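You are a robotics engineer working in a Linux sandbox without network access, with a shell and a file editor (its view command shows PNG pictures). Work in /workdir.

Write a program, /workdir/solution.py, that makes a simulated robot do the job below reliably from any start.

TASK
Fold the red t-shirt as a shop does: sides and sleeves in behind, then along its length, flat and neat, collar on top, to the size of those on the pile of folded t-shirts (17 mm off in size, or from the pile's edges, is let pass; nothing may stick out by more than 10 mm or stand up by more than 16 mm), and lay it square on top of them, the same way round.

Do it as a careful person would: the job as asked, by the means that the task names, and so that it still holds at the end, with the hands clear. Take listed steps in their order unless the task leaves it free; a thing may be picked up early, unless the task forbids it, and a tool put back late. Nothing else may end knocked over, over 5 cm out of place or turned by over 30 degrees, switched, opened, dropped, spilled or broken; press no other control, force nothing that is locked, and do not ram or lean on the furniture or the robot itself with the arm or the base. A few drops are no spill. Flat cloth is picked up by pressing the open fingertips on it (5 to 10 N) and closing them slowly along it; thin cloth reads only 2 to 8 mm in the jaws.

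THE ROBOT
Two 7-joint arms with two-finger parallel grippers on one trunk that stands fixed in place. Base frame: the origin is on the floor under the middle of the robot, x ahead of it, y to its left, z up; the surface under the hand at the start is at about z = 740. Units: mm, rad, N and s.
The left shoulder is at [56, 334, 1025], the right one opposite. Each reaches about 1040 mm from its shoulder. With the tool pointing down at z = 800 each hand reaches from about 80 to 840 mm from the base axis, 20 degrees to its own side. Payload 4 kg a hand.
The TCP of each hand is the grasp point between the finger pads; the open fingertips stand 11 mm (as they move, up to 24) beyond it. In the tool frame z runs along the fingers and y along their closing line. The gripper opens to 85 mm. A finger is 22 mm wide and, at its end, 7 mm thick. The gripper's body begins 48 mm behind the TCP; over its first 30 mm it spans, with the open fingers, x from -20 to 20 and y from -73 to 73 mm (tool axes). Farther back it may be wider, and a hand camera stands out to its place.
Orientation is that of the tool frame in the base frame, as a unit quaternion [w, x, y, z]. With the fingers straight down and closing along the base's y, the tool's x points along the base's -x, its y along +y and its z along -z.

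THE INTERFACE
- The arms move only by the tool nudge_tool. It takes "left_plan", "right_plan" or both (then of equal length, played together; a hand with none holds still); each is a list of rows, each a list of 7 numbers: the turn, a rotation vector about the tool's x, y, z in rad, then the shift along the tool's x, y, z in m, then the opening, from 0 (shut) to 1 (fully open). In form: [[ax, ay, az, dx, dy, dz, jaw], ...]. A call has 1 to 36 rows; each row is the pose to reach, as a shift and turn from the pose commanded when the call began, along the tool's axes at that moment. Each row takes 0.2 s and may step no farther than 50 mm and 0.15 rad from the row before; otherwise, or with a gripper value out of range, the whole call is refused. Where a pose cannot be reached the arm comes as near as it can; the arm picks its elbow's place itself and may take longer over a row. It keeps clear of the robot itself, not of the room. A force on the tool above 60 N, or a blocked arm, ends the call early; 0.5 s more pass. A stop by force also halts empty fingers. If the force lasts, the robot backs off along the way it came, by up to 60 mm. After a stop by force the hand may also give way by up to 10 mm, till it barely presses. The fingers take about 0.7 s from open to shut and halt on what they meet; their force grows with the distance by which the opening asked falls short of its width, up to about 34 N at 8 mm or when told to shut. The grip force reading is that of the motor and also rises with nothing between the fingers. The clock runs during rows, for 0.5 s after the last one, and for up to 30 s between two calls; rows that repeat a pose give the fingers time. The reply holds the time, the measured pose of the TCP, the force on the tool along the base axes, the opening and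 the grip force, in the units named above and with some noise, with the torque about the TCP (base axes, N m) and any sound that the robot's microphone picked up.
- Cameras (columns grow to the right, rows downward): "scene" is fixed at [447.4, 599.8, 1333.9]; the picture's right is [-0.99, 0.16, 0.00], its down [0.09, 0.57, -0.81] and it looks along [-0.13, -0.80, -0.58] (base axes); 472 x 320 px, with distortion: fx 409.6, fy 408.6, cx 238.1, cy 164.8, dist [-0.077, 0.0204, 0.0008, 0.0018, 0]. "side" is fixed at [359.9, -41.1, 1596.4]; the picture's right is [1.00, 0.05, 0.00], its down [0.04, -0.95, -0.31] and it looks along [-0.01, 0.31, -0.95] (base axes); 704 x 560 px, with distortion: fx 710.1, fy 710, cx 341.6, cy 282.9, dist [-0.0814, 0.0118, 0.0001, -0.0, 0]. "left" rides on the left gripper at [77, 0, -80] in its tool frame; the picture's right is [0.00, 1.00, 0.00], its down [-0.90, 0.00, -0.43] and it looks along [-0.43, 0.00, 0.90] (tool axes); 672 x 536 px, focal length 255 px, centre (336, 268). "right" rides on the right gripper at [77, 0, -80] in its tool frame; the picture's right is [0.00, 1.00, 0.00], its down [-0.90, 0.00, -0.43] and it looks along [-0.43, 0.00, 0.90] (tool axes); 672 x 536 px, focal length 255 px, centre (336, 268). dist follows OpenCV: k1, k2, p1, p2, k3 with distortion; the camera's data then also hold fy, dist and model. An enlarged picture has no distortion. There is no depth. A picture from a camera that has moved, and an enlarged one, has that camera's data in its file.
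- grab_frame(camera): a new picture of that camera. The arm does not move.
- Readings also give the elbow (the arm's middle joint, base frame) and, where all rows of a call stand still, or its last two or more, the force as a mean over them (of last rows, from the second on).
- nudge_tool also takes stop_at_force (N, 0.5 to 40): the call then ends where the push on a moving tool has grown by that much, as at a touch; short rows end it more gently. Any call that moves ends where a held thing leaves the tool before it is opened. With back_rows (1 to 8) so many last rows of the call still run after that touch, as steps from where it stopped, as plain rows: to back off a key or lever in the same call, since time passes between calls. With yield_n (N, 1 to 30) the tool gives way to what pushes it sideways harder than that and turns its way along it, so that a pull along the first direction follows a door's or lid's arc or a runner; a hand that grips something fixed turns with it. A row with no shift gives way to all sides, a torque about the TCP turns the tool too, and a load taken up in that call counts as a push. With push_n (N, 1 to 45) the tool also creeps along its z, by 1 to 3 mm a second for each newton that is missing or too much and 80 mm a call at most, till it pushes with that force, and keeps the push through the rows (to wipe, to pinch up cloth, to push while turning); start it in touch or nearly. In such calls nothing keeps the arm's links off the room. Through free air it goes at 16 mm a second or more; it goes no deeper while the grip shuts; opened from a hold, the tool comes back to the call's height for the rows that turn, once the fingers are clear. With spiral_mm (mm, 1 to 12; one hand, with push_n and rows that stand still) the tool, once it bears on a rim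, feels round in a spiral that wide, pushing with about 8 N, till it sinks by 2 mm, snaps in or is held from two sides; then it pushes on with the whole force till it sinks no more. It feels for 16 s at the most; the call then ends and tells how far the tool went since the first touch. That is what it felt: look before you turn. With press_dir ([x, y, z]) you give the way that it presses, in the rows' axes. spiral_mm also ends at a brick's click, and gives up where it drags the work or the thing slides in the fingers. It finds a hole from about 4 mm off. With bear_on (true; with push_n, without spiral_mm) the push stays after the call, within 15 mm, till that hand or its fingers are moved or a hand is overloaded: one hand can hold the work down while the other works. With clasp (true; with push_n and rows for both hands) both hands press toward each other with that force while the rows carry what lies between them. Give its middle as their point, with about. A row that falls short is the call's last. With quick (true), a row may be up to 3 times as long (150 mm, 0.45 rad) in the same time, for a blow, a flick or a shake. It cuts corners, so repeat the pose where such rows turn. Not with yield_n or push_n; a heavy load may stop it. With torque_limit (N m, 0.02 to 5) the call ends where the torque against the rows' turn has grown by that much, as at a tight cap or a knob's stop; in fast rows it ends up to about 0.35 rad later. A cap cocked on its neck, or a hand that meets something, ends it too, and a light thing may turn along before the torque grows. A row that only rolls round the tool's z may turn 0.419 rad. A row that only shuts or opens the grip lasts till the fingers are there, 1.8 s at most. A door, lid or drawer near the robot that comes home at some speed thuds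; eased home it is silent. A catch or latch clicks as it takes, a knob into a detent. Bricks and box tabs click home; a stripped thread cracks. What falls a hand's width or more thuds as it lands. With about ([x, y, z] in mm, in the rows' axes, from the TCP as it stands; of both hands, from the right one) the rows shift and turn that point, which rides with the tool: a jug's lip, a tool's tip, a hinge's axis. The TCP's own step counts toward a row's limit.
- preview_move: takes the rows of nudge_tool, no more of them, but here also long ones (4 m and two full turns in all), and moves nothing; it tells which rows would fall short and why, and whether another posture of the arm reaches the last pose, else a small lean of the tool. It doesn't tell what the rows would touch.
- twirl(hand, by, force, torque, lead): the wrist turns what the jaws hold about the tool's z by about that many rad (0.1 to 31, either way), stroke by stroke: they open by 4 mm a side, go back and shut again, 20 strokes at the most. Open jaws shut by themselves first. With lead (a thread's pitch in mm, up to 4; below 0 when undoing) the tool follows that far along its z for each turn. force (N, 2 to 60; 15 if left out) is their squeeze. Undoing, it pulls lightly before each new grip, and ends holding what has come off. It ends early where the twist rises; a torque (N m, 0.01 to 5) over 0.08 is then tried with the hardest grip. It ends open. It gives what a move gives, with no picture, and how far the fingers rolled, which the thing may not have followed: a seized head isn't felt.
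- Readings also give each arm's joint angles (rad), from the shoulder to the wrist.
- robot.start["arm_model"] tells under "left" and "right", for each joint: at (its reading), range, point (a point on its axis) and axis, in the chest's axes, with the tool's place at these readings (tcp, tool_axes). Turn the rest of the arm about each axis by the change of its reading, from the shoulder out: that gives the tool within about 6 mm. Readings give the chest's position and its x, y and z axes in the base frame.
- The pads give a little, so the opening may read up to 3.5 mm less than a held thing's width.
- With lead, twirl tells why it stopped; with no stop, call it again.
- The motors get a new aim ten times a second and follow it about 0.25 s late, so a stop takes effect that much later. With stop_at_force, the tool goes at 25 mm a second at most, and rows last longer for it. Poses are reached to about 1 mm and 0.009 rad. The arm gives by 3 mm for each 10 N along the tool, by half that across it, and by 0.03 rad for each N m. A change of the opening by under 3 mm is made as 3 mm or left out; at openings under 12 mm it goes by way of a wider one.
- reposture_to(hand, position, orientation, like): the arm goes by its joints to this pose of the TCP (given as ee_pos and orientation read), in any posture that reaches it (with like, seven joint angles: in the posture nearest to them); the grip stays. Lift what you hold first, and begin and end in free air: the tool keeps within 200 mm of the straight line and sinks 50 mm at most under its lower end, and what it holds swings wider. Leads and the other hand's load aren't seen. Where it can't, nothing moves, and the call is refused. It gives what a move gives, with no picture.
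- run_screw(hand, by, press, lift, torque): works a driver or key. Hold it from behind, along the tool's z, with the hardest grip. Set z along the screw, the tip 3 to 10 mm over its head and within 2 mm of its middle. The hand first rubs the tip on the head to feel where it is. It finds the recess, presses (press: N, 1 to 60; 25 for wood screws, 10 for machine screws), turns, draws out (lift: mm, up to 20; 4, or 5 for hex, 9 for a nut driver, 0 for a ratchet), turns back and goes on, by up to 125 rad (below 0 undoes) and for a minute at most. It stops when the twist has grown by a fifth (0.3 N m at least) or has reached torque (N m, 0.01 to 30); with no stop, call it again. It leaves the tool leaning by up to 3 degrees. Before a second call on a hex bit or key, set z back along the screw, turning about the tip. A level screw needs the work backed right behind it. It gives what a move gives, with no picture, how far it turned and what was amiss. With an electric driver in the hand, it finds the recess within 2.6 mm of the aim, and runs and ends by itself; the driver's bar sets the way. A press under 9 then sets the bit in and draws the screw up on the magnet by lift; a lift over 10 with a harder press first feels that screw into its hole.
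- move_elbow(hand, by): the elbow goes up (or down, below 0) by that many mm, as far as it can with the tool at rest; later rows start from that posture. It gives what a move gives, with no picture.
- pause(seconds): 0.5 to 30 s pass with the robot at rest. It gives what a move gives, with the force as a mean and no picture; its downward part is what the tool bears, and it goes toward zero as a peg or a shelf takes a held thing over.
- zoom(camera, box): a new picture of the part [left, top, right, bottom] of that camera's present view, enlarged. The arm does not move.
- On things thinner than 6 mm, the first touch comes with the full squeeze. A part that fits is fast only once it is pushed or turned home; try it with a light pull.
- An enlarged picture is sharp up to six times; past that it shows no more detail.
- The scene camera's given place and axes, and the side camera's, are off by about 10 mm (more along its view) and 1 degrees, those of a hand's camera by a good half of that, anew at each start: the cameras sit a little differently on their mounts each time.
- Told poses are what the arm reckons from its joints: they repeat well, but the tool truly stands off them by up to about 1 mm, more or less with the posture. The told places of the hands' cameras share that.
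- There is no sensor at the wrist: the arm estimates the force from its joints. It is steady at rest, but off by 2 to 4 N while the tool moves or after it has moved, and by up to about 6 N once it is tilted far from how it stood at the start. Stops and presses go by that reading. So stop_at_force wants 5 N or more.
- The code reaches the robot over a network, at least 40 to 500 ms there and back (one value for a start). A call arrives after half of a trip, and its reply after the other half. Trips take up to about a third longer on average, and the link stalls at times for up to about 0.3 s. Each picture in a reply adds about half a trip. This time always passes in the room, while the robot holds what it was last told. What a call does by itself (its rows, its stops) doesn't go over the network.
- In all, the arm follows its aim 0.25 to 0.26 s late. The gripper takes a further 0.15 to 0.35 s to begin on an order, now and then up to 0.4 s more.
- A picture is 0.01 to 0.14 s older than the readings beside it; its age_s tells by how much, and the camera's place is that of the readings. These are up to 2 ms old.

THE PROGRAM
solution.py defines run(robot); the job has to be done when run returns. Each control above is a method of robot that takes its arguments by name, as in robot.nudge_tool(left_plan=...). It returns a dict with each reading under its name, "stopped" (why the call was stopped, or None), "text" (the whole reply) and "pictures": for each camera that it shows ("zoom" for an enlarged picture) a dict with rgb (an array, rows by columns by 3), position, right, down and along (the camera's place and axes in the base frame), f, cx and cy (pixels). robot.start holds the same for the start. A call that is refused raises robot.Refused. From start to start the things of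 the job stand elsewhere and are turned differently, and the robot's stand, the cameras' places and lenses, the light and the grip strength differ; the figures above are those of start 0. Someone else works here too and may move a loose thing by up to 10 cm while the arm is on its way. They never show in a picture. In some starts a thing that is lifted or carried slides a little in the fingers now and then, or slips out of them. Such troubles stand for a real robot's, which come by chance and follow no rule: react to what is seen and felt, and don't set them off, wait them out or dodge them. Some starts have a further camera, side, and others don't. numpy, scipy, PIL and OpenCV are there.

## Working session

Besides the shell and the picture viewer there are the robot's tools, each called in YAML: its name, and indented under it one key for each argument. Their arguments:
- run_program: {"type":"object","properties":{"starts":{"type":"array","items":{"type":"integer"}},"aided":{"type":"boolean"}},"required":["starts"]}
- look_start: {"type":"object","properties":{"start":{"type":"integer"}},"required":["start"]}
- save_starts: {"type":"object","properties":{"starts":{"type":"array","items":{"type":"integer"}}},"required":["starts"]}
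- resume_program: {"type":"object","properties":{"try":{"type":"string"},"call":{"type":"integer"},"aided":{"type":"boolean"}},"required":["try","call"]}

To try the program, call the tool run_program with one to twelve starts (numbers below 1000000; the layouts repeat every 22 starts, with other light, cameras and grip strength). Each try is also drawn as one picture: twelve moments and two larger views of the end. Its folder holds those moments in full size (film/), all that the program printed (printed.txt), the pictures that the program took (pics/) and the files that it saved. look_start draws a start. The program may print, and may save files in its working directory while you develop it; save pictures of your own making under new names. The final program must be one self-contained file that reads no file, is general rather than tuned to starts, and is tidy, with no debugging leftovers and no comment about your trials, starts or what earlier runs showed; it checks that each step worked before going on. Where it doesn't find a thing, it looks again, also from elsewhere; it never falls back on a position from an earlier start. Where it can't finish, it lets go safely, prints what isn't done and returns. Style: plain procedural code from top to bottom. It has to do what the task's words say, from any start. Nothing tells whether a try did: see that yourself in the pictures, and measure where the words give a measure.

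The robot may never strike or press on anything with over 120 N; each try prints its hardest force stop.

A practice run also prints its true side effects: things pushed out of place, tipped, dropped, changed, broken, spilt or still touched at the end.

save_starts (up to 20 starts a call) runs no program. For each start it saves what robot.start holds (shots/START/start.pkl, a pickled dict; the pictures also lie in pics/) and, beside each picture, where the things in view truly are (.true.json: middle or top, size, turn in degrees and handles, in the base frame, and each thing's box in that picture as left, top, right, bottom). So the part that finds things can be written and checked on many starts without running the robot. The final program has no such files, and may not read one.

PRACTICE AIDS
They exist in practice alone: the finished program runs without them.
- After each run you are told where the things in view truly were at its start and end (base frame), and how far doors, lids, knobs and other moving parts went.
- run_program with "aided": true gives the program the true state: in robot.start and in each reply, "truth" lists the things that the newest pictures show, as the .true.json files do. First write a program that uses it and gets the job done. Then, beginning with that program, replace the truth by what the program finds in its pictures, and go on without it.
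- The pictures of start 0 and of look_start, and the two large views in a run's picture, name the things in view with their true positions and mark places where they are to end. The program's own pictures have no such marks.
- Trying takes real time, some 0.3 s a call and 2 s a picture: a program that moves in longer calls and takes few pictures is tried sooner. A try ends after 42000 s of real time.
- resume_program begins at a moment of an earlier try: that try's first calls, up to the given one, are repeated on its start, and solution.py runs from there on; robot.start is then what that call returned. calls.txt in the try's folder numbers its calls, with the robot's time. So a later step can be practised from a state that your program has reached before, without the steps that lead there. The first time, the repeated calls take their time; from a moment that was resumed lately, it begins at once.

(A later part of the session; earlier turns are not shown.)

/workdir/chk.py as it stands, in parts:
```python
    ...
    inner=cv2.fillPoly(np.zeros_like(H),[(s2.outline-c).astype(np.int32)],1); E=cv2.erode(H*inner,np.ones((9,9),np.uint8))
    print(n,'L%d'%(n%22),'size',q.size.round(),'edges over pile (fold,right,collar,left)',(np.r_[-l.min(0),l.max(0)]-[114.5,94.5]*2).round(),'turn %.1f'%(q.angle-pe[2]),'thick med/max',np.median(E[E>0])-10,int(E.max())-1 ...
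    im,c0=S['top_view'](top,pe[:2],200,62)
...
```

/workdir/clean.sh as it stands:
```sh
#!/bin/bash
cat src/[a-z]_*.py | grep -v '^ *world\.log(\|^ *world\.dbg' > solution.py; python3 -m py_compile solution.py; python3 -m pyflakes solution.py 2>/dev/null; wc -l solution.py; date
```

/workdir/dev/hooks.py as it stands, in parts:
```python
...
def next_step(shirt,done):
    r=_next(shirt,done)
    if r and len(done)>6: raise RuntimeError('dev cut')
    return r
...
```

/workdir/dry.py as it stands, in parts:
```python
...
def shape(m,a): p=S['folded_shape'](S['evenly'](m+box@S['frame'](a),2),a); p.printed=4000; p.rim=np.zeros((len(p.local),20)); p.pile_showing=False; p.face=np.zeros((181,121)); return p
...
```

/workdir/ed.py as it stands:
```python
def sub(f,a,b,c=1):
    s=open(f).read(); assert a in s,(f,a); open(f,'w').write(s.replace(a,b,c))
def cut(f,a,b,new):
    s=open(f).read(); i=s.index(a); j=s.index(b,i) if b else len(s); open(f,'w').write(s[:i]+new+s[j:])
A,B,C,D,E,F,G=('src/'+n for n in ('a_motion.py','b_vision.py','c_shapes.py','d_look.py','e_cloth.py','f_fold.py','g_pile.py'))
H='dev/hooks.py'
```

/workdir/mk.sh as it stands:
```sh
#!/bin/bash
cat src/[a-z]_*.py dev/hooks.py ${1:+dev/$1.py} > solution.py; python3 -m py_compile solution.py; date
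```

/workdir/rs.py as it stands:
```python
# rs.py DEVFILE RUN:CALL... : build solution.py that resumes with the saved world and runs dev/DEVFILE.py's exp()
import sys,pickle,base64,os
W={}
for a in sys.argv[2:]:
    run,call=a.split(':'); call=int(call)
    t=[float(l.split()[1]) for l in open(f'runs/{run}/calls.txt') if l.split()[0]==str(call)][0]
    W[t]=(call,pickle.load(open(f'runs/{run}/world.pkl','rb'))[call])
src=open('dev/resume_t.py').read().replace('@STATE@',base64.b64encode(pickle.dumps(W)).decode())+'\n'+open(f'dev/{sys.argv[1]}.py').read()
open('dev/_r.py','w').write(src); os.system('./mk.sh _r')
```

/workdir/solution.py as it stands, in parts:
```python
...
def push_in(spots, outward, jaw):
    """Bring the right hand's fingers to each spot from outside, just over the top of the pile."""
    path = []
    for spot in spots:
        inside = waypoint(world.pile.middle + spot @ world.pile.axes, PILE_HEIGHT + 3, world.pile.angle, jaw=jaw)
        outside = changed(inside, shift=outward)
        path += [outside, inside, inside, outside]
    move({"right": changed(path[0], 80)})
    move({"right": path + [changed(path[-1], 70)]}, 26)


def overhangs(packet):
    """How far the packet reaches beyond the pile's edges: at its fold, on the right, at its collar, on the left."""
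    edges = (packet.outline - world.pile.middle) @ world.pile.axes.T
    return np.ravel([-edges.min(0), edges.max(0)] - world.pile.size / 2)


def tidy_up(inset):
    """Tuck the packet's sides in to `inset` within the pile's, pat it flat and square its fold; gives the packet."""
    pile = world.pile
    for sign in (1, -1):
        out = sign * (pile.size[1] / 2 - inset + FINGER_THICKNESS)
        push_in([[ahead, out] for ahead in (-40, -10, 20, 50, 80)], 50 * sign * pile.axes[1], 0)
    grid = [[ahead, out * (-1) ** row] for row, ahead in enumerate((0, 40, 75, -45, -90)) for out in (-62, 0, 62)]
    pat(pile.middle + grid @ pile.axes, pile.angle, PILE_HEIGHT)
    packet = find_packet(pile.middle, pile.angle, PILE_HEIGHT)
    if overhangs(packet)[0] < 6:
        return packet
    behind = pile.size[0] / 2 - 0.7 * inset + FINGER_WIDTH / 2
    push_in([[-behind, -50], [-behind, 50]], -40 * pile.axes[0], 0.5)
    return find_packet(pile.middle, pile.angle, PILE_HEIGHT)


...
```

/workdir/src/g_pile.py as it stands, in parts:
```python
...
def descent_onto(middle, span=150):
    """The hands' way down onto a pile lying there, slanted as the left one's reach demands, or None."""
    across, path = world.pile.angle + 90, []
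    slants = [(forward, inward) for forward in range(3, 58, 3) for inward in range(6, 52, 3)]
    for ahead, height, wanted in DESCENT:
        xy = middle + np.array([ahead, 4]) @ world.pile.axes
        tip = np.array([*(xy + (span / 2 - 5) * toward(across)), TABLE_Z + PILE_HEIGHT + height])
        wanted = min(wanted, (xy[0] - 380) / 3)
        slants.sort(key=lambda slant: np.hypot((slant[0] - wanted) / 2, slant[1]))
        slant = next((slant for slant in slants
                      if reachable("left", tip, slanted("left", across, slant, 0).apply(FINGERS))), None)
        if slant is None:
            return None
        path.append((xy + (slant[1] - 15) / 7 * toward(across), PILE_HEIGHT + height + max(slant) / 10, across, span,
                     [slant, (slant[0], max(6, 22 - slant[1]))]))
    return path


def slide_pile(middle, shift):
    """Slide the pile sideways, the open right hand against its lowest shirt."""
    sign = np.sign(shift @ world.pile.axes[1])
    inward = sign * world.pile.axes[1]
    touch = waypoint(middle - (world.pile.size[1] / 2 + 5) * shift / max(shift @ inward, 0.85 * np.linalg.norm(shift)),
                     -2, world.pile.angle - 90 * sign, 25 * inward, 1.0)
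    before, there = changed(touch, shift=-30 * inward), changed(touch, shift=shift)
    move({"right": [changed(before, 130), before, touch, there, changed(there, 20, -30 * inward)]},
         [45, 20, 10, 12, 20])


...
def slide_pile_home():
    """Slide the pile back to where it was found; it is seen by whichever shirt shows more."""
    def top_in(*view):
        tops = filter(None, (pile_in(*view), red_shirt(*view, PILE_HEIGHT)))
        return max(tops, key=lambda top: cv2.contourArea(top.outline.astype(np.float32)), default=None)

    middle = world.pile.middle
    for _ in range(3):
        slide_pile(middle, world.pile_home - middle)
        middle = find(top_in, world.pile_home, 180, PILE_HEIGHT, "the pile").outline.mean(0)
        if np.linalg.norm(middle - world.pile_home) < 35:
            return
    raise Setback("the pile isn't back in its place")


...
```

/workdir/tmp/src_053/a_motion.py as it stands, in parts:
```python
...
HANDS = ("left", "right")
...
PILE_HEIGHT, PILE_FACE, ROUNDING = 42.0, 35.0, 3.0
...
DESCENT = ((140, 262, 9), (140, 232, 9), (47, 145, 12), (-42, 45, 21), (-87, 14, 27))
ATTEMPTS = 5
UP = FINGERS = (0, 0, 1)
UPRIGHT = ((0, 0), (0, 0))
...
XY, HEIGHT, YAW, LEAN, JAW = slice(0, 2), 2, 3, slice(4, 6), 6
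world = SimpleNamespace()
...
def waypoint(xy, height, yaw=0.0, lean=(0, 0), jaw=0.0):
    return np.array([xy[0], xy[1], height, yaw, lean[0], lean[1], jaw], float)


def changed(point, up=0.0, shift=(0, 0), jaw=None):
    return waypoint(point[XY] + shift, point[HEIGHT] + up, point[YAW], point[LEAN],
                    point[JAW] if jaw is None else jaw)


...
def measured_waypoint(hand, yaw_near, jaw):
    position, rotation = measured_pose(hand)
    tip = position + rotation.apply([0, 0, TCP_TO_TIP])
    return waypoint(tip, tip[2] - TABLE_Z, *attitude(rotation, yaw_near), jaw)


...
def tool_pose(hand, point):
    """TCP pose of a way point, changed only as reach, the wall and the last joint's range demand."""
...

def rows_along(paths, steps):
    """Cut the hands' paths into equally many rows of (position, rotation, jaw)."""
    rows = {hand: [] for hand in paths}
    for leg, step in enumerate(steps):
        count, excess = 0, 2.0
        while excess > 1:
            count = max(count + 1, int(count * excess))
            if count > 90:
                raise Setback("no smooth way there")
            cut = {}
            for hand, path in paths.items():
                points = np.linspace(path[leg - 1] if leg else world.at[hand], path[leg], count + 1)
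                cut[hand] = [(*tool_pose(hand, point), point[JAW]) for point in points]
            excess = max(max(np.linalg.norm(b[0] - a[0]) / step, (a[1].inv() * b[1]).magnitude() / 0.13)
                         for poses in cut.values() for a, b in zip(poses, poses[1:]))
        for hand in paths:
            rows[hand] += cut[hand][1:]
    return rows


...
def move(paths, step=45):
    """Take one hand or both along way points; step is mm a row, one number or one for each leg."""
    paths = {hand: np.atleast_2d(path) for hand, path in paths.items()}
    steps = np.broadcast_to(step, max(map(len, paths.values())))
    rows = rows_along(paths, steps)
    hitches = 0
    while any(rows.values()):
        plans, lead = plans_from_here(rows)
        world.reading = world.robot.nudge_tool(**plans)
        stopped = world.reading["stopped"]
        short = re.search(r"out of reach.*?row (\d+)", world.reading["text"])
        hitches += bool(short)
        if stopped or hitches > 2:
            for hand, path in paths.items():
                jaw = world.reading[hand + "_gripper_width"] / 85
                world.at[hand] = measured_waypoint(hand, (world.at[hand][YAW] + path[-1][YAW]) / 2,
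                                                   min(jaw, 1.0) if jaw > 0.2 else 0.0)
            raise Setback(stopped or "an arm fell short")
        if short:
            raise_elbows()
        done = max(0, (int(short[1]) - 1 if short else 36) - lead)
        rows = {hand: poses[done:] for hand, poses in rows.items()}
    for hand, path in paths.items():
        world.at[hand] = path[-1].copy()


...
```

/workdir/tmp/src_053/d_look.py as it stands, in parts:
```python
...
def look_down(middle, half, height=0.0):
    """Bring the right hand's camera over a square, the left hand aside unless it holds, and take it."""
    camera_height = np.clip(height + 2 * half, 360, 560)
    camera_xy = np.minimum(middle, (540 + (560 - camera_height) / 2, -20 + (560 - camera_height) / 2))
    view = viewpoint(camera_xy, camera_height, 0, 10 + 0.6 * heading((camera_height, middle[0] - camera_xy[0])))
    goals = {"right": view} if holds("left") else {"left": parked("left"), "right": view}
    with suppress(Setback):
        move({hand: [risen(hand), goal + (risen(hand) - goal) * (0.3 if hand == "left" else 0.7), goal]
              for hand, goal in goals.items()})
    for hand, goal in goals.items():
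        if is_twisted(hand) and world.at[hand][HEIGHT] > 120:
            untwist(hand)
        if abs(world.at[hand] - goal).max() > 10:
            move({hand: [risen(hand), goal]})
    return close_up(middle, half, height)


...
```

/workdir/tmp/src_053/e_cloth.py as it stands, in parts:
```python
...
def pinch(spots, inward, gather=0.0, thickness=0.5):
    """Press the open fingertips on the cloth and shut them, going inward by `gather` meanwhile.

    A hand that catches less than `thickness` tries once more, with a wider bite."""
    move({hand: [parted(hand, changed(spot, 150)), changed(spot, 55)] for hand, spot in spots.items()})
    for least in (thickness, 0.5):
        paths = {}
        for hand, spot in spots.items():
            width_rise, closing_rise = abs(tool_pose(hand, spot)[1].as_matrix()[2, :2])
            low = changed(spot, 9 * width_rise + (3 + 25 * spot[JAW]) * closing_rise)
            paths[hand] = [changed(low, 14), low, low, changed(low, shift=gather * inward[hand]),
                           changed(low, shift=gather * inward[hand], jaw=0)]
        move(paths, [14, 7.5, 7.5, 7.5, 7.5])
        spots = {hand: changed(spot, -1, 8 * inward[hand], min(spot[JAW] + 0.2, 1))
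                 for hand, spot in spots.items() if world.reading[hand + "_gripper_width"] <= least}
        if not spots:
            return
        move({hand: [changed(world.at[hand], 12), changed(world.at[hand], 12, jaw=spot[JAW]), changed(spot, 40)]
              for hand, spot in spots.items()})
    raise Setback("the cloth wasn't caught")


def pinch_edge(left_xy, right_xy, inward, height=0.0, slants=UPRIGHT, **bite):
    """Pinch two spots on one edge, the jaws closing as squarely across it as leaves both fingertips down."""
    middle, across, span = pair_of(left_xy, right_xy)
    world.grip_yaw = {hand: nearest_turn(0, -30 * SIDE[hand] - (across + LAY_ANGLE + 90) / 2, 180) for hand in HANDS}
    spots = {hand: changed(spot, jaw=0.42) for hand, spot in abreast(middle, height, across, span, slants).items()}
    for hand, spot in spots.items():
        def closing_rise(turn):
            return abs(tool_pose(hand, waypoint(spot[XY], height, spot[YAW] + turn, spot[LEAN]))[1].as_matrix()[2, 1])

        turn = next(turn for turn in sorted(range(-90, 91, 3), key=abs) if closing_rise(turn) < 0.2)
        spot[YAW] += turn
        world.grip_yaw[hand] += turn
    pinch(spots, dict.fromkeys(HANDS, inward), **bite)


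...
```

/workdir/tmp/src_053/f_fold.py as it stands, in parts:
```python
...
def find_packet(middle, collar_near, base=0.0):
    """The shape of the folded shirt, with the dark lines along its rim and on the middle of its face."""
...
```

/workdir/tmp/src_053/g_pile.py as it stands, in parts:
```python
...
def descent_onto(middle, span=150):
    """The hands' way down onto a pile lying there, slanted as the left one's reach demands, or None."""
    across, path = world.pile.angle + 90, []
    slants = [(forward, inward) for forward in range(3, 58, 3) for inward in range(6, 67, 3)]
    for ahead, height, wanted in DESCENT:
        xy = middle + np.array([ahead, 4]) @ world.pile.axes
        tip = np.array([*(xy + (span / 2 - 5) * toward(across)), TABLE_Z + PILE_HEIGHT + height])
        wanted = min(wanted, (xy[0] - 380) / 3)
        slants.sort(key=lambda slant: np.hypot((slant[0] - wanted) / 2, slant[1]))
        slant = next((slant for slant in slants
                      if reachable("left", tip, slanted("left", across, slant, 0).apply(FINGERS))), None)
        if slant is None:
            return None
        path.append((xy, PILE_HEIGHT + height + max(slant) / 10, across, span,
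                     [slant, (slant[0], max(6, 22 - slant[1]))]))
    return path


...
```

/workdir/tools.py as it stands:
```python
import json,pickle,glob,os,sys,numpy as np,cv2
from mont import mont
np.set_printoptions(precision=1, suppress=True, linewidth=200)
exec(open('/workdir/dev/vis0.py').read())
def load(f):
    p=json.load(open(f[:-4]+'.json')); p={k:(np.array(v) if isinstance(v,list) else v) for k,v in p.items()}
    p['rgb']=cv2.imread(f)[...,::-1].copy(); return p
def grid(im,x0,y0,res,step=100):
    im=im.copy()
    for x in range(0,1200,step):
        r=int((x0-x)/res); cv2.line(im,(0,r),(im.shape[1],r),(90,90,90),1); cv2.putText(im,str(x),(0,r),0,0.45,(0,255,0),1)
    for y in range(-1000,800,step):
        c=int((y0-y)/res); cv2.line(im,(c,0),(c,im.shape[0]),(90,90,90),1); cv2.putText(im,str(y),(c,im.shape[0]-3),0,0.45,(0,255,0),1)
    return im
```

```bash
cd /workdir && cat > tmp/e.py <<'EOF'
from ed import *
sub(G,'for inward in range(6, 52, 3)]','for inward in range(6, 67, 3)]')
sub(G,'''slanted as the left one's reach demands, or None."""''','''slanted as the left one's reach demands; None if too far off."""''')
sub(G,'''max(6, 22 - slant[1]))]))
    return path
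''','''max(6, 22 - slant[1]))]))
    return path if slant[1] <= LAST_SLANT else None
''')
sub(A,'ATTEMPTS = 5\n','''# The most that the left hand may slant sideways as it sets the packet down; more splays the packet.
LAST_SLANT = 36
ATTEMPTS = 5
''')
sub(A,'def rows_along(','''def rises(hand, point):
    """How steeply the fingers' width and their closing line rise at a way point."""
    return abs(tool_pose(hand, point)[1].as_matrix()[2, :2])


def rows_along(''')
sub(E,'abs(tool_pose(hand, spot)[1].as_matrix()[2, :2])','rises(hand, spot)')
cut(E,'        def closing_rise(turn):','        spot[YAW] += turn','''        turn = next(turn for turn in sorted(range(-90, 91, 3), key=abs)
                    if rises(hand, waypoint(spot[XY], height, spot[YAW] + turn, spot[LEAN]))[1] < 0.2)
''')
sub(G,'''    before, there = changed(touch, shift=-30 * inward), changed(touch, shift=shift)
''','''    points = changed(touch, shift=-30 * inward), touch, changed(touch, shift=shift)
    before, touch, there = (changed(point, 30 * rises("right", point)[1]) for point in points)
''')
sub(H,'len(done)>6','len(done)>8')
EOF
python3 tmp/e.py; ./mk.sh; timeout 200 python3 dry.py 2>&1 | sed 's/{.*//' | grep -v '^[0-9]* \[[^]]*\] \[\[(.*None\] $'; python3 -c "print([(s,s%22) for s in [221,243,265,287,224,246,268,231,226,236,239,234]])"
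```

```text
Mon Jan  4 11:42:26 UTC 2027
1 [585 105] [('slide', array([-26.,  97.])), [(24, 42), (27, 39), (21, 30), (21, 24), (27, 24)], None, ('slide', array([ 26., -97.]))] 
4 [530.  98.] [('slide', array([-26.,  97.])), [(15, 36), (21, 33), (12, 27), (21, 24), (18, 24)], None, ('slide', array([ 26., -97.]))] 
9 [530.  48.] [('slide', array([ -3., 100.])), [(57, 18), (57, 15), (39, 6), (21, 6), (27, 6)], None, ('slide', array([   3., -100.]))] 
14 [ 530. -154.] [('slide', array([ 16., 300.])), [(57, 21), (57, 15), (39, 6), (21, 6), (18, 6)], None, ('slide', array([ -16., -300.]))] 
[(221, 1), (243, 1), (265, 1), (287, 1), (224, 4), (246, 4), (268, 4), (231, 11), (226, 6), (236, 16), (239, 19), (234, 14)]
```

run_program:
  starts: [221,243,265,287,224,246,268,231,226,236,239,234]
  aided: true

```text
start 221: the program ran to its end; ended at 385 s after 116 calls; force stops 0; side effects: none; picture: runs/054_start221/film.png
truly, at the start (base frame, mm): red t-shirt middle [601.0, -105.0, 762.0], its own corners (two of the hem, then the upper outer ends) [[549.0, -112.0, 745.0], [567.0, -103.0, 742.0], [639.0, -161.0, 741.0], [515.0, -28.0, 741.0]], the middle of its top edge [648.0, -60.0, 742.0], 23% lying open; folded teal t-shirt middle [638.0, -524.0, 771.0], turned -69.0 degrees; folded yellow t-shirt middle [646.0, -516.0, 750.0], turned -71.0 degrees
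truly, at the end (base frame, mm): red t-shirt middle [631.0, -520.0, 793.0], its own corners (two of the hem, then the upper outer ends) [[680.0, -427.0, 791.0], [737.0, -550.0, 783.0], [682.0, -550.0, 793.0], [634.0, -478.0, 790.0]], the middle of its top edge [729.0, -469.0, 783.0], 28% lying open; folded teal t-shirt middle [640.0, -515.0, 771.0], turned -66.0 degrees; folded yellow t-shirt middle [653.0, -512.0, 750.0], turned -68.0 degrees

start 243: the program ran to its end; ended at 337 s after 102 calls; force stops 0; side effects: none; picture: runs/054_start243/film.png
truly, at the start (base frame, mm): red t-shirt middle [601.0, -105.0, 762.0], its own corners (two of the hem, then the upper outer ends) [[549.0, -112.0, 745.0], [567.0, -103.0, 742.0], [639.0, -161.0, 741.0], [515.0, -28.0, 741.0]], the middle of its top edge [648.0, -60.0, 742.0], 23% lying open; folded teal t-shirt middle [638.0, -524.0, 771.0], turned -69.0 degrees; folded yellow t-shirt middle [646.0, -516.0, 750.0], turned -71.0 degrees
truly, at the end (base frame, mm): red t-shirt middle [627.0, -517.0, 793.0], its own corners (two of the hem, then the upper outer ends) [[683.0, -435.0, 789.0], [743.0, -561.0, 783.0], [679.0, -560.0, 796.0], [637.0, -482.0, 788.0]], the middle of its top edge [723.0, -455.0, 783.0], 29% lying open; folded teal t-shirt middle [638.0, -513.0, 771.0], turned -67.0 degrees; folded yellow t-shirt middle [652.0, -510.0, 750.0], turned -69.0 degrees

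start 265: the program ran to its end; ended at 412 s after 131 calls; force stops 0; side effects: none; picture: runs/054_start265/film.png
truly, at the start (base frame, mm): red t-shirt middle [601.0, -105.0, 762.0], its own corners (two of the hem, then the upper outer ends) [[549.0, -112.0, 745.0], [567.0, -103.0, 742.0], [639.0, -161.0, 741.0], [515.0, -28.0, 741.0]], the middle of its top edge [648.0, -60.0, 742.0], 23% lying open; folded teal t-shirt middle [638.0, -524.0, 771.0], turned -69.0 degrees; folded yellow t-shirt middle [646.0, -516.0, 750.0], turned -71.0 degrees
truly, at the end (base frame, mm): red t-shirt middle [621.0, -520.0, 793.0], its own corners (two of the hem, then the upper outer ends) [[677.0, -461.0, 791.0], [733.0, -541.0, 786.0], [681.0, -569.0, 797.0], [640.0, -483.0, 792.0]], the middle of its top edge [723.0, -475.0, 783.0], 28% lying open; folded teal t-shirt middle [638.0, -515.0, 771.0], turned -67.0 degrees; folded yellow t-shirt middle [652.0, -511.0, 750.0], turned -69.0 degrees

start 287: the program ran to its end; ended at 313 s after 103 calls; force stops 0; side effects: none; picture: runs/054_start287/film.png
truly, at the start (base frame, mm): red t-shirt middle [601.0, -105.0, 762.0], its own corners (two of the hem, then the upper outer ends) [[549.0, -112.0, 745.0], [567.0, -103.0, 742.0], [639.0, -161.0, 741.0], [515.0, -28.0, 741.0]], the middle of its top edge [648.0, -60.0, 742.0], 23% lying open; folded teal t-shirt middle [638.0, -524.0, 771.0], turned -69.0 degrees; folded yellow t-shirt middle [646.0, -516.0, 750.0], turned -71.0 degrees
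truly, at the end (base frame, mm): red t-shirt middle [632.0, -523.0, 794.0], its own corners (two of the hem, then the upper outer ends) [[690.0, -429.0, 786.0], [716.0, -532.0, 786.0], [678.0, -565.0, 798.0], [670.0, -500.0, 789.0]], the middle of its top edge [736.0, -480.0, 784.0], 27% lying open; folded teal t-shirt middle [640.0, -516.0, 771.0], turned -65.0 degrees; folded yellow t-shirt middle [655.0, -513.0, 750.0], turned -68.0 degrees

start 224: the program ran to its end; ended at 355 s after 114 calls; force stops 0; side effects: none; picture: runs/054_start224/film.png
truly, at the start (base frame, mm): red t-shirt middle [546.0, -129.0, 762.0], its own corners (two of the hem, then the upper outer ends) [[499.0, -152.0, 745.0], [514.0, -137.0, 742.0], [600.0, -171.0, 741.0], [440.0, -82.0, 741.0]], the middle of its top edge [577.0, -71.0, 742.0], 22% lying open; folded teal t-shirt middle [576.0, -537.0, 771.0], turned -62.0 degrees; folded yellow t-shirt middle [583.0, -532.0, 750.0], turned -65.0 degrees
truly, at the end (base frame, mm): red t-shirt middle [559.0, -540.0, 794.0], its own corners (two of the hem, then the upper outer ends) [[610.0, -457.0, 786.0], [682.0, -527.0, 788.0], [603.0, -577.0, 794.0], [554.0, -529.0, 787.0]], the middle of its top edge [658.0, -484.0, 783.0], 27% lying open; folded teal t-shirt middle [576.0, -531.0, 771.0], turned -59.0 degrees; folded yellow t-shirt middle [583.0, -530.0, 750.0], turned -62.0 degrees

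start 246: the program ran to its end; ended at 342 s after 110 calls; force stops 0; side effects: none; picture: runs/054_start246/film.png
truly, at the start (base frame, mm): red t-shirt middle [546.0, -129.0, 762.0], its own corners (two of the hem, then the upper outer ends) [[499.0, -152.0, 745.0], [514.0, -137.0, 742.0], [600.0, -171.0, 741.0], [440.0, -82.0, 741.0]], the middle of its top edge [577.0, -71.0, 742.0], 22% lying open; folded teal t-shirt middle [576.0, -537.0, 771.0], turned -62.0 degrees; folded yellow t-shirt middle [583.0, -532.0, 750.0], turned -65.0 degrees
truly, at the end (base frame, mm): red t-shirt middle [560.0, -532.0, 794.0], its own corners (two of the hem, then the upper outer ends) [[606.0, -473.0, 787.0], [657.0, -552.0, 785.0], [602.0, -547.0, 793.0], [553.0, -482.0, 791.0]], the middle of its top edge [658.0, -463.0, 783.0], 28% lying open; folded teal t-shirt middle [576.0, -525.0, 771.0], turned -60.0 degrees; folded yellow t-shirt middle [581.0, -525.0, 750.0], turned -62.0 degrees

start 268: the program ran to its end; ended at 387 s after 122 calls; force stops 0; side effects: none; picture: runs/054_start268/film.png
truly, at the start (base frame, mm): red t-shirt middle [546.0, -129.0, 762.0], its own corners (two of the hem, then the upper outer ends) [[499.0, -152.0, 745.0], [514.0, -137.0, 742.0], [600.0, -171.0, 741.0], [440.0, -82.0, 741.0]], the middle of its top edge [577.0, -71.0, 742.0], 22% lying open; folded teal t-shirt middle [576.0, -537.0, 771.0], turned -62.0 degrees; folded yellow t-shirt middle [583.0, -532.0, 750.0], turned -65.0 degrees
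truly, at the end (base frame, mm): red t-shirt middle [566.0, -529.0, 793.0], its own corners (two of the hem, then the upper outer ends) [[607.0, -437.0, 783.0], [679.0, -536.0, 785.0], [608.0, -552.0, 791.0], [572.0, -493.0, 788.0]], the middle of its top edge [658.0, -460.0, 783.0], 29% lying open; folded teal t-shirt middle [575.0, -524.0, 771.0], turned -58.0 degrees; folded yellow t-shirt middle [583.0, -525.0, 750.0], turned -60.0 degrees

start 231: the program ran to its end; ended at 312 s after 96 calls; force stops 0; side effects: none; picture: runs/054_start231/film.png
truly, at the start (base frame, mm): red t-shirt middle [625.0, -94.0, 762.0], its own corners (two of the hem, then the upper outer ends) [[574.0, -109.0, 745.0], [592.0, -97.0, 742.0], [670.0, -145.0, 741.0], [529.0, -29.0, 741.0]], the middle of its top edge [666.0, -44.0, 742.0], 23% lying open; folded teal t-shirt middle [676.0, -420.0, 771.0], turned -68.0 degrees; folded yellow t-shirt middle [684.0, -412.0, 750.0], turned -71.0 degrees
truly, at the end (base frame, mm): red t-shirt middle [671.0, -423.0, 793.0], its own corners (two of the hem, then the upper outer ends) [[736.0, -347.0, 784.0], [765.0, -434.0, 786.0], [715.0, -449.0, 798.0], [686.0, -375.0, 795.0]], the middle of its top edge [778.0, -382.0, 783.0], 29% lying open; folded teal t-shirt middle [676.0, -420.0, 771.0], turned -68.0 degrees; folded yellow t-shirt middle [684.0, -412.0, 750.0], turned -71.0 degrees

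start 226: the program ran to its end; ended at 325 s after 103 calls; force stops 0; side effects: none; picture: runs/054_start226/film.png
truly, at the start (base frame, mm): red t-shirt middle [564.0, -197.0, 762.0], its own corners (two of the hem, then the upper outer ends) [[512.0, -196.0, 745.0], [532.0, -190.0, 742.0], [593.0, -259.0, 741.0], [491.0, -107.0, 741.0]], the middle of its top edge [618.0, -160.0, 742.0], 23% lying open; folded teal t-shirt middle [529.0, -536.0, 771.0], turned -76.0 degrees; folded yellow t-shirt middle [539.0, -524.0, 750.0], turned -79.0 degrees
truly, at the end (base frame, mm): red t-shirt middle [516.0, -540.0, 793.0], its own corners (two of the hem, then the upper outer ends) [[597.0, -464.0, 785.0], [635.0, -560.0, 786.0], [548.0, -564.0, 790.0], [525.0, -469.0, 791.0]], the middle of its top edge [622.0, -510.0, 783.0], 27% lying open; folded teal t-shirt middle [534.0, -548.0, 771.0], turned -75.0 degrees; folded yellow t-shirt middle [541.0, -529.0, 750.0], turned -79.0 degrees

start 236: the program ran to its end; ended at 332 s after 107 calls; force stops 0; side effects: none; picture: runs/054_start236/film.png
truly, at the start (base frame, mm): red t-shirt middle [627.0, -117.0, 762.0], its own corners (two of the hem, then the upper outer ends) [[577.0, -129.0, 745.0], [594.0, -118.0, 742.0], [671.0, -169.0, 741.0], [534.0, -49.0, 741.0]], the middle of its top edge [670.0, -67.0, 742.0], 23% lying open; folded teal t-shirt middle [664.0, -405.0, 771.0], turned -92.0 degrees
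truly, at the end (base frame, mm): red t-shirt middle [663.0, -410.0, 793.0], its own corners (two of the hem, then the upper outer ends) [[752.0, -362.0, 784.0], [741.0, -464.0, 783.0], [675.0, -452.0, 792.0], [672.0, -374.0, 791.0]], the middle of its top edge [779.0, -414.0, 783.0], 27% lying open; folded teal t-shirt middle [664.0, -405.0, 771.0], turned -92.0 degrees; folded yellow t-shirt middle [674.0, -403.0, 750.0], turned -94.0 degrees

start 239: the program ran to its end; ended at 298 s after 102 calls; force stops 0; side effects: none; picture: runs/054_start239/film.png
truly, at the start (base frame, mm): red t-shirt middle [548.0, -81.0, 762.0], its own corners (two of the hem, then the upper outer ends) [[498.0, -94.0, 745.0], [516.0, -83.0, 742.0], [593.0, -132.0, 741.0], [454.0, -14.0, 741.0]], the middle of its top edge [590.0, -30.0, 742.0], 23% lying open
truly, at the end (base frame, mm): red t-shirt middle [553.0, -487.0, 793.0], its own corners (two of the hem, then the upper outer ends) [[637.0, -455.0, 783.0], [650.0, -534.0, 786.0], [597.0, -515.0, 787.0], [574.0, -435.0, 791.0]], the middle of its top edge [667.0, -469.0, 783.0], 27% lying open; folded teal t-shirt middle [566.0, -488.0, 771.0], turned -83.0 degrees; folded yellow t-shirt middle [578.0, -478.0, 750.0], turned -85.0 degrees

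start 234: the program ran to its end; ended at 528 s after 156 calls; force stops 0; side effects: none; picture: runs/054_start234/film.png
truly, at the start (base frame, mm): red t-shirt middle [494.0, -371.0, 762.0], its own corners (two of the hem, then the upper outer ends) [[442.0, -364.0, 745.0], [463.0, -360.0, 742.0], [515.0, -437.0, 741.0], [434.0, -273.0, 741.0]], the middle of its top edge [552.0, -342.0, 742.0], 23% lying open; folded teal t-shirt middle [497.0, -727.0, 771.0], turned -115.0 degrees; folded yellow t-shirt middle [506.0, -722.0, 750.0], turned -118.0 degrees
truly, at the end (base frame, mm): red t-shirt middle [478.0, -704.0, 793.0], its own corners (two of the hem, then the upper outer ends) [[581.0, -697.0, 790.0], [565.0, -770.0, 786.0], [500.0, -751.0, 790.0], [492.0, -631.0, 788.0]], the middle of its top edge [588.0, -725.0, 783.0], 27% lying open; folded teal t-shirt middle [492.0, -713.0, 771.0], turned -108.0 degrees; folded yellow t-shirt middle [509.0, -712.0, 750.0], turned -105.0 degrees
```

```bash
cd /workdir; for d in runs/054*; do echo $d $(grep -h "^The red\|^Not right\|^Taking\|FORCE\|NOTE\|Error" $d/printed.txt | cut -c1-70) $(grep truth $d/printed.txt | tail -1 | grep -o "top [0-9]*"); done; python3 st.py '054*' 226 | sed -E 's/(T \[[0-9,]+\]) (P[^ ]+ )?T \[[0-9,]+\]/\2\1/g'; cp tmp/m.jpg tmp/a.jpg; python3 chk.py '054*' 221=640,-515,-66 243=638,-513,-67 265=638,-515,-67 287=640,-516,-65 224=576,-531,-59 246=576,-525,-60 268=575,-524,-58 226=534,-548,-75 234=492,-713,-108 | sed 's/edges over pile (fold,right,collar,left)//'; python3 -c "
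import cv2,numpy as np
a,b=cv2.imread('tmp/a.jpg'),cv2.imread('tmp/m.jpg'); a=np.pad(a,((0,0),(0,b.shape[1]-a.shape[1]),(0,0)))
cv2.imwrite('tmp/m.jpg',cv2.resize(np.vstack([b,a]),None,fx=.8,fy=.8,interpolation=cv2.INTER_AREA))"
```

```text
runs/054_start221 The red shirt lies folded on the pile. top 810
runs/054_start224 The red shirt lies folded on the pile. top 817
runs/054_start226 The red shirt lies folded on the pile. top 813
runs/054_start231 The red shirt lies folded on the pile. top 812
runs/054_start234 The red shirt lies folded on the pile. top 812
runs/054_start236 The red shirt lies folded on the pile. top 814
runs/054_start239 The red shirt lies folded on the pile. top 810
runs/054_start243 The red shirt lies folded on the pile. top 810
runs/054_start246 The red shirt lies folded on the pile. [102 328s r2098] NOTE ['stopped in row 3 (right hand): the held thin top 813
runs/054_start265 The red shirt lies folded on the pile. top 814
runs/054_start268 The red shirt lies folded on the pile. top 812
runs/054_start287 The red shirt lies folded on the pile. top 815
221 T [218,182] on [233,216][2,21,-4,9] on [240,198][5,12,-2,2] on [238,194][5,8,-1,-1] on [237,193][10,86,-3,-81]
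224 T [224,183] on [225,196][6,1,-11,7] on [235,190][11,1,-8,3] on [225,190][1,1,-8,3] on [225,189][16,86,-24,-82]
226 P[529,-533,15] P[529,-533,15] T [222,183] on [220,202][2,-2,-12,15] on [224,189][4,4,-5,-2] on [219,189][0,4,-5,-2]
231 T [214,177] on [225,207][-3,11,-1,8] on [231,195][1,7,0,0]
234 T [218,185] on [221,209][1,6,-7,15] on [229,194][4,-4,-3,9] on [229,193][-60,245,66,-233]
236 T [215,183] on [222,211][-6,22,1,0] on [228,194][-5,10,5,-6] on [229,190][-4,7,5,-7]
239 T [217,183] on [222,198][2,1,-8,9] on [232,191][3,0,1,2]
243 T [219,183] on [229,217][3,12,-2,16] on [238,197][5,1,5,8] on [237,197][12,81,-1,-71]
246 T [214,175] on [234,202][5,6,-3,7] on [244,194][9,2,1,4] on [238,194][4,3,2,3]
265 T [219,176] on [231,209][8,14,-6,10] on [233,205][9,10,-4,7] on [225,204][8,10,-4,7] on [232,196][9,5,-4,3] on [224,196][6,5,-4,5] on [224,196][13,85,-12,-76]
268 T [218,186] on [232,220][3,17,-3,15] on [239,207][4,12,3,7] on [237,197][4,6,3,4] on [237,198][17,82,-10,-72]
287 T [213,175] on [225,205][-2,10,-1,6] on [235,191][3,6,1,-3] on [233,191][8,88,-5,-85]
221 L1 size [238. 194.]  [ 9.  5. -2. -0.] turn -1.1 thick med/max 22.0 30 pleat 0.047
224 L4 size [225. 190.]  [  3.  -0. -10.   3.] turn -1.9 thick med/max 24.0 36 pleat 0.049
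226 L6 size [220. 190.]  [  1. -12.  -6.  14.] turn 2.2 thick med/max 18.0 28 pleat 0.049
231 L11 size [232. 196.]  [ 3.  5. -1.  1.] turn -0.7 thick med/max 18.0 26 pleat 0.041
234 L14 size [230. 193.]  [ 4. -3. -2.  8.] turn 2.9 thick med/max 20.0 28 pleat 0.052
236 L16 size [229. 190.]  [-4.  6.  3. -5.] turn -0.2 thick med/max 20.0 30 pleat 0.042
239 L19 size [233. 191.]  [ 6. -2. -0.  4.] turn 1.2 thick med/max 22.0 28 pleat 0.047
243 L1 size [238. 198.]  [9. 1. 3. 9.] turn 2.8 thick med/max 22.0 28 pleat 0.046
246 L4 size [239. 195.]  [ -3. -80.  12.  86.] turn -0.8 thick med/max 22.0 28 pleat 0.048
265 L1 size [225. 196.]  [ 7.  4. -8.  4.] turn -3.3 thick med/max 22.0 32 pleat 0.049
268 L4 size [237. 198.]  [8. 4. 2. 5.] turn 0.8 thick med/max 24.0 34 pleat 0.046
287 L1 size [234. 192.]  [ 3.  6. -1. -3.] turn -1.6 thick med/max 20.0 32 pleat 0.050
```

View /workdir/tmp/m.jpg

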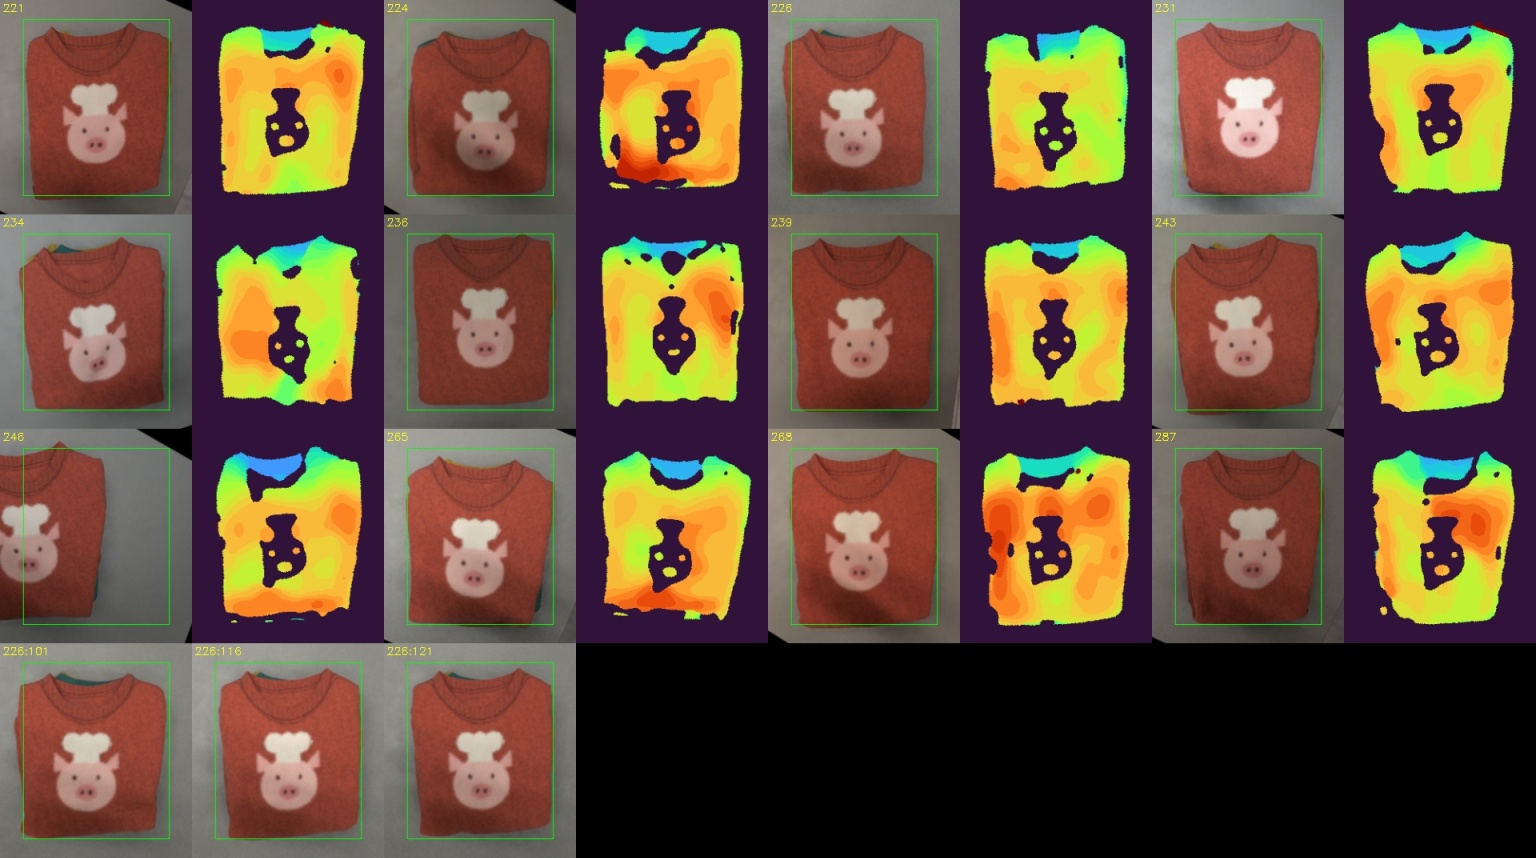

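```bash
cd /workdir && grep -v '^$' runs/054_start246/printed.txt | tail -5 | cut -c1-260; grep -n "find_packet" runs/054_start226/printed.txt | cut -c1-40; cat dev/resume_t.py; cat > dev/h1.py <<'EOF'
def push_in(spots, outward, jaw):
    for i,spot in enumerate(spots):
        inside = waypoint(world.pile.middle + spot @ world.pile.axes, PILE_HEIGHT + 3, world.pile.angle, jaw=jaw)
        outside = changed(inside, shift=outward)
        if i==0: move({"right": changed(outside, 80)})
        move({"right":[outside,inside,inside]},26)
        print('push',np.round(spot),world.reading['right_ft_force'],round(measured_waypoint('right',0,0)[2],1))
        move({"right":outside},26)
    move({"right": changed(outside, 70)}, 26)
def exp():
    pile=world.pile
    push_in([[ahead, pile.size[1] / 2 - 19 + 7] for ahead in (-40, -10, 20, 50, 80)], 50 * pile.axes[1], 0)
    find_packet(pile.middle, pile.angle, PILE_HEIGHT)
EOF
```

```text
[100 320s r2065] relief 21806 22.0 28
The red shirt lies folded on the pile.
[100 320s r2065] slide_pile
[102 328s r2098]   NOTE ['stopped in row 3 (right hand): the held thing left the tool; the commanded pose is now the measured one'] [400.6, 379.9, 1023.6] [516.6, -411.8, 777.4] [-0.2, 0.1, -0.1, 1.8, 0.0, 1.2, 0.1] [-0.4, 0.8, -0.6, 2.0, 1.4, 0.8, 0.8]
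Not done: stopped in row 3 (right hand): the held thing left the tool; the commanded pose is now the measured one
27:[63 211s r1431]   find_packet [520.9,
32:[67 221s r1439]   find_packet [520.5,
36:[75 252s r1734]   find_packet [519.6,
38:[87 301s r2096]   find_packet [525.5,
40:[91 311s r2122]   find_packet [528.0,

import base64 as _b64
def stereo(middle,h):
    for off in ((-40,70),(-40,-70)):
        move({"right": viewpoint(np.add(middle,off), 330, 0, 15)}); close_up(middle,160,h)
def run(robot):
    try:
        world.robot=_Spy(robot); world.reading=robot.start
        if 'left_ee_pos' not in robot.start: world.reading=robot.pause(seconds=0.5)
        W=_pk.loads(_b64.b64decode('@STATE@')); call,w=W[min(W,key=lambda t:abs(t-world.reading['time_s']))]
        vars(world).update(w); world.calls=call
        world.robot.start=dict(robot.start,pictures={'right':dict(f=255.,cx=336.,cy=268.,rgb=np.zeros((536,672,3),np.uint8))})
        exp()
    except Exception: _tb.print_exc(file=_sys.stdout)
    print("\n"*3000)
```

```bash
cd /workdir && cat > tmp/e.py <<'EOF'
from ed import *
sub(A,'    hitches = 0\n','    hitches, empty = 0, not any(map(holds, HANDS))\n')
sub(A,'''        hitches += bool(short)
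        if stopped or hitches > 2:
''','''        # A call also ends where an empty hand loses touch with what it pushes; the move then goes on.
        lost_touch = empty and re.search(r"row (\\d+).*left the tool", stopped or "")
        hitches += bool(short or stopped)
        if (stopped and not lost_touch) or hitches > 3:
''')
sub(A,'(int(short[1]) - 1 if short else 36)','(int(short[1]) - 1 if short else int(lost_touch[1]) if lost_touch else 36)')
sub(G,'''        slide_pile(middle, world.pile_home - middle)
        middle''','''        with suppress(Setback):
            slide_pile(middle, world.pile_home - middle)
        middle''')
EOF
python3 tmp/e.py; python3 rs.py h1 054_start226:75
```

```text
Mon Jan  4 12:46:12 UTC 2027
```

resume_program:
  try: "054_start226"
  call: 75
  aided: true

```text
start 226: the program ran to its end; ended at 274 s after 14 calls; force stops 0; side effects: none; picture: runs/055_start226/film.png
truly, at the start (base frame, mm): red t-shirt middle [564.0, -197.0, 762.0], its own corners (two of the hem, then the upper outer ends) [[512.0, -196.0, 745.0], [532.0, -190.0, 742.0], [593.0, -259.0, 741.0], [491.0, -107.0, 741.0]], the middle of its top edge [618.0, -160.0, 742.0], 23% lying open; folded teal t-shirt middle [529.0, -536.0, 771.0], turned -76.0 degrees; folded yellow t-shirt middle [539.0, -524.0, 750.0], turned -79.0 degrees
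truly, at the end (base frame, mm): red t-shirt middle [517.0, -541.0, 796.0], its own corners (two of the hem, then the upper outer ends) [[594.0, -465.0, 785.0], [637.0, -567.0, 788.0], [552.0, -566.0, 791.0], [524.0, -471.0, 793.0]], the middle of its top edge [618.0, -512.0, 783.0], 27% lying open; folded teal t-shirt middle [535.0, -546.0, 771.0], turned -74.0 degrees; folded yellow t-shirt middle [542.0, -529.0, 750.0], turned -78.0 degrees
```

```bash
cd /workdir && grep -v '^$\|truth' runs/055_start226/printed.txt | cut -c1-200
```

```text
push [-40.  82.] [0.5, -1.3, 1.4] 44.9
push [-10.  82.] [0.4, -2.3, -0.6] 44.6
push [20. 82.] [2.2, -0.4, 0.2] 44.7
push [50. 82.] [1.4, -1.6, 4.2] 45.1
push [80. 82.] [0.5, -2.0, -2.9] 44.0
[89 273s r1166]   find_packet [526.1, -539.1] 15.7 [223.0, 195.7] w [175, 189, 182] vs true pile [-116.6, -98.7] [109.2, 97.0] 1.7
```

```bash
cd /workdir && sed 's/PILE_HEIGHT + 3, world.pile.angle, jaw=jaw/PILE_HEIGHT + 6, world.pile.angle, jaw=jaw/' dev/h1.py > dev/h2.py; python3 rs.py h2 054_start226:75
```

```text
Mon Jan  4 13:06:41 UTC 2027
```

resume_program:
  try: "054_start226"
  call: 75
  aided: true

```text
start 226: the program ran to its end; ended at 274 s after 14 calls; force stops 0; side effects: none; picture: runs/056_start226/film.png
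truly, at the start (base frame, mm): red t-shirt middle [564.0, -197.0, 762.0], its own corners (two of the hem, then the upper outer ends) [[512.0, -196.0, 745.0], [532.0, -190.0, 742.0], [593.0, -259.0, 741.0], [491.0, -107.0, 741.0]], the middle of its top edge [618.0, -160.0, 742.0], 23% lying open; folded teal t-shirt middle [529.0, -536.0, 771.0], turned -76.0 degrees; folded yellow t-shirt middle [539.0, -524.0, 750.0], turned -79.0 degrees
truly, at the end (base frame, mm): red t-shirt middle [512.0, -532.0, 796.0], its own corners (two of the hem, then the upper outer ends) [[594.0, -465.0, 786.0], [631.0, -561.0, 789.0], [546.0, -557.0, 791.0], [523.0, -467.0, 794.0]], the middle of its top edge [613.0, -508.0, 783.0], 26% lying open; folded teal t-shirt middle [529.0, -536.0, 771.0], turned -76.0 degrees; folded yellow t-shirt middle [539.0, -524.0, 750.0], turned -79.0 degrees
```

```bash
cd /workdir && grep -v '^$\|truth' runs/056_start226/printed.txt | cut -c1-200
```

```text
push [-40.  82.] [2.0, -2.1, 1.1] 47.6
push [-10.  82.] [0.6, -2.6, -1.2] 48.2
push [20. 82.] [1.9, -0.8, 0.7] 47.9
push [50. 82.] [2.0, -2.1, 3.2] 48.1
push [80. 82.] [0.5, -2.9, -3.1] 47.8
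[89 273s r85]   find_packet [521.0, -530.3] 12.9 [223.2, 192.6] w [172, 190, 178] vs true pile [-117.0, -89.8] [104.3, 103.9] -1.1
```

```bash
cd /workdir && sed 's/PILE_HEIGHT + 3, world.pile.angle, jaw=jaw/PILE_HEIGHT + 4.5, world.pile.angle, jaw=jaw/' dev/h1.py > dev/h2.py; python3 rs.py h2 054_start226:75
```

```text
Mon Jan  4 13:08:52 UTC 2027
```

resume_program:
  try: "054_start226"
  call: 75
  aided: true

```text
start 226: the program ran to its end; ended at 274 s after 14 calls; force stops 0; side effects: none; picture: runs/057_start226/film.png
truly, at the start (base frame, mm): red t-shirt middle [564.0, -197.0, 762.0], its own corners (two of the hem, then the upper outer ends) [[512.0, -196.0, 745.0], [532.0, -190.0, 742.0], [593.0, -259.0, 741.0], [491.0, -107.0, 741.0]], the middle of its top edge [618.0, -160.0, 742.0], 23% lying open; folded teal t-shirt middle [529.0, -536.0, 771.0], turned -76.0 degrees; folded yellow t-shirt middle [539.0, -524.0, 750.0], turned -79.0 degrees
truly, at the end (base frame, mm): red t-shirt middle [512.0, -533.0, 796.0], its own corners (two of the hem, then the upper outer ends) [[593.0, -463.0, 786.0], [631.0, -562.0, 789.0], [546.0, -557.0, 791.0], [523.0, -466.0, 796.0]], the middle of its top edge [614.0, -508.0, 783.0], 26% lying open; folded teal t-shirt middle [529.0, -537.0, 771.0], turned -77.0 degrees; folded yellow t-shirt middle [539.0, -524.0, 750.0], turned -79.0 degrees
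```

```bash
cd /workdir && grep -v '^$\|truth' runs/057_start226/printed.txt | cut -c1-200
```

```text
push [-40.  82.] [2.5, -2.1, 1.4] 46.6
push [-10.  82.] [0.1, -2.5, -0.5] 46.2
push [20. 82.] [1.7, -1.5, 1.8] 46.4
push [50. 82.] [1.5, -1.2, 3.9] 46.7
push [80. 82.] [1.0, -2.9, -3.1] 45.8
[89 273s r96]   find_packet [521.1, -531.3] 12.5 [224.1, 190.9] w [172, 189, 178] vs true pile [-117.2, -90.3] [104.4, 101.8] -1.5
```

```bash
cd /workdir && cat > tmp/e.py <<'EOF'
from ed import *
sub(G,'PILE_HEIGHT + 3, world.pile.angle','PILE_HEIGHT + 5.5, world.pile.angle')
sub(G,'just over the top of the pile."""','just high enough not to drag the pile."""')
sub(G,'overhangs(packet)[0] < 6','overhangs(packet)[0] < 7')
sub(G,'0.7 * inset','0.6 * inset')
EOF
python3 tmp/e.py; ./mk.sh; timeout 200 python3 dry.py 2>&1 | grep -c None; ./clean.sh; cp -r src tmp/src_058; awk 'length>120' solution.py; python3 -c "print([(s,s%22) for s in [*range(540,550),551,554]])"
```

```text
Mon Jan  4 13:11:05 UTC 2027
22
1238 solution.py
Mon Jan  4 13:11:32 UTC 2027
[(540, 12), (541, 13), (542, 14), (543, 15), (544, 16), (545, 17), (546, 18), (547, 19), (548, 20), (549, 21), (551, 1), (554, 4)]
```

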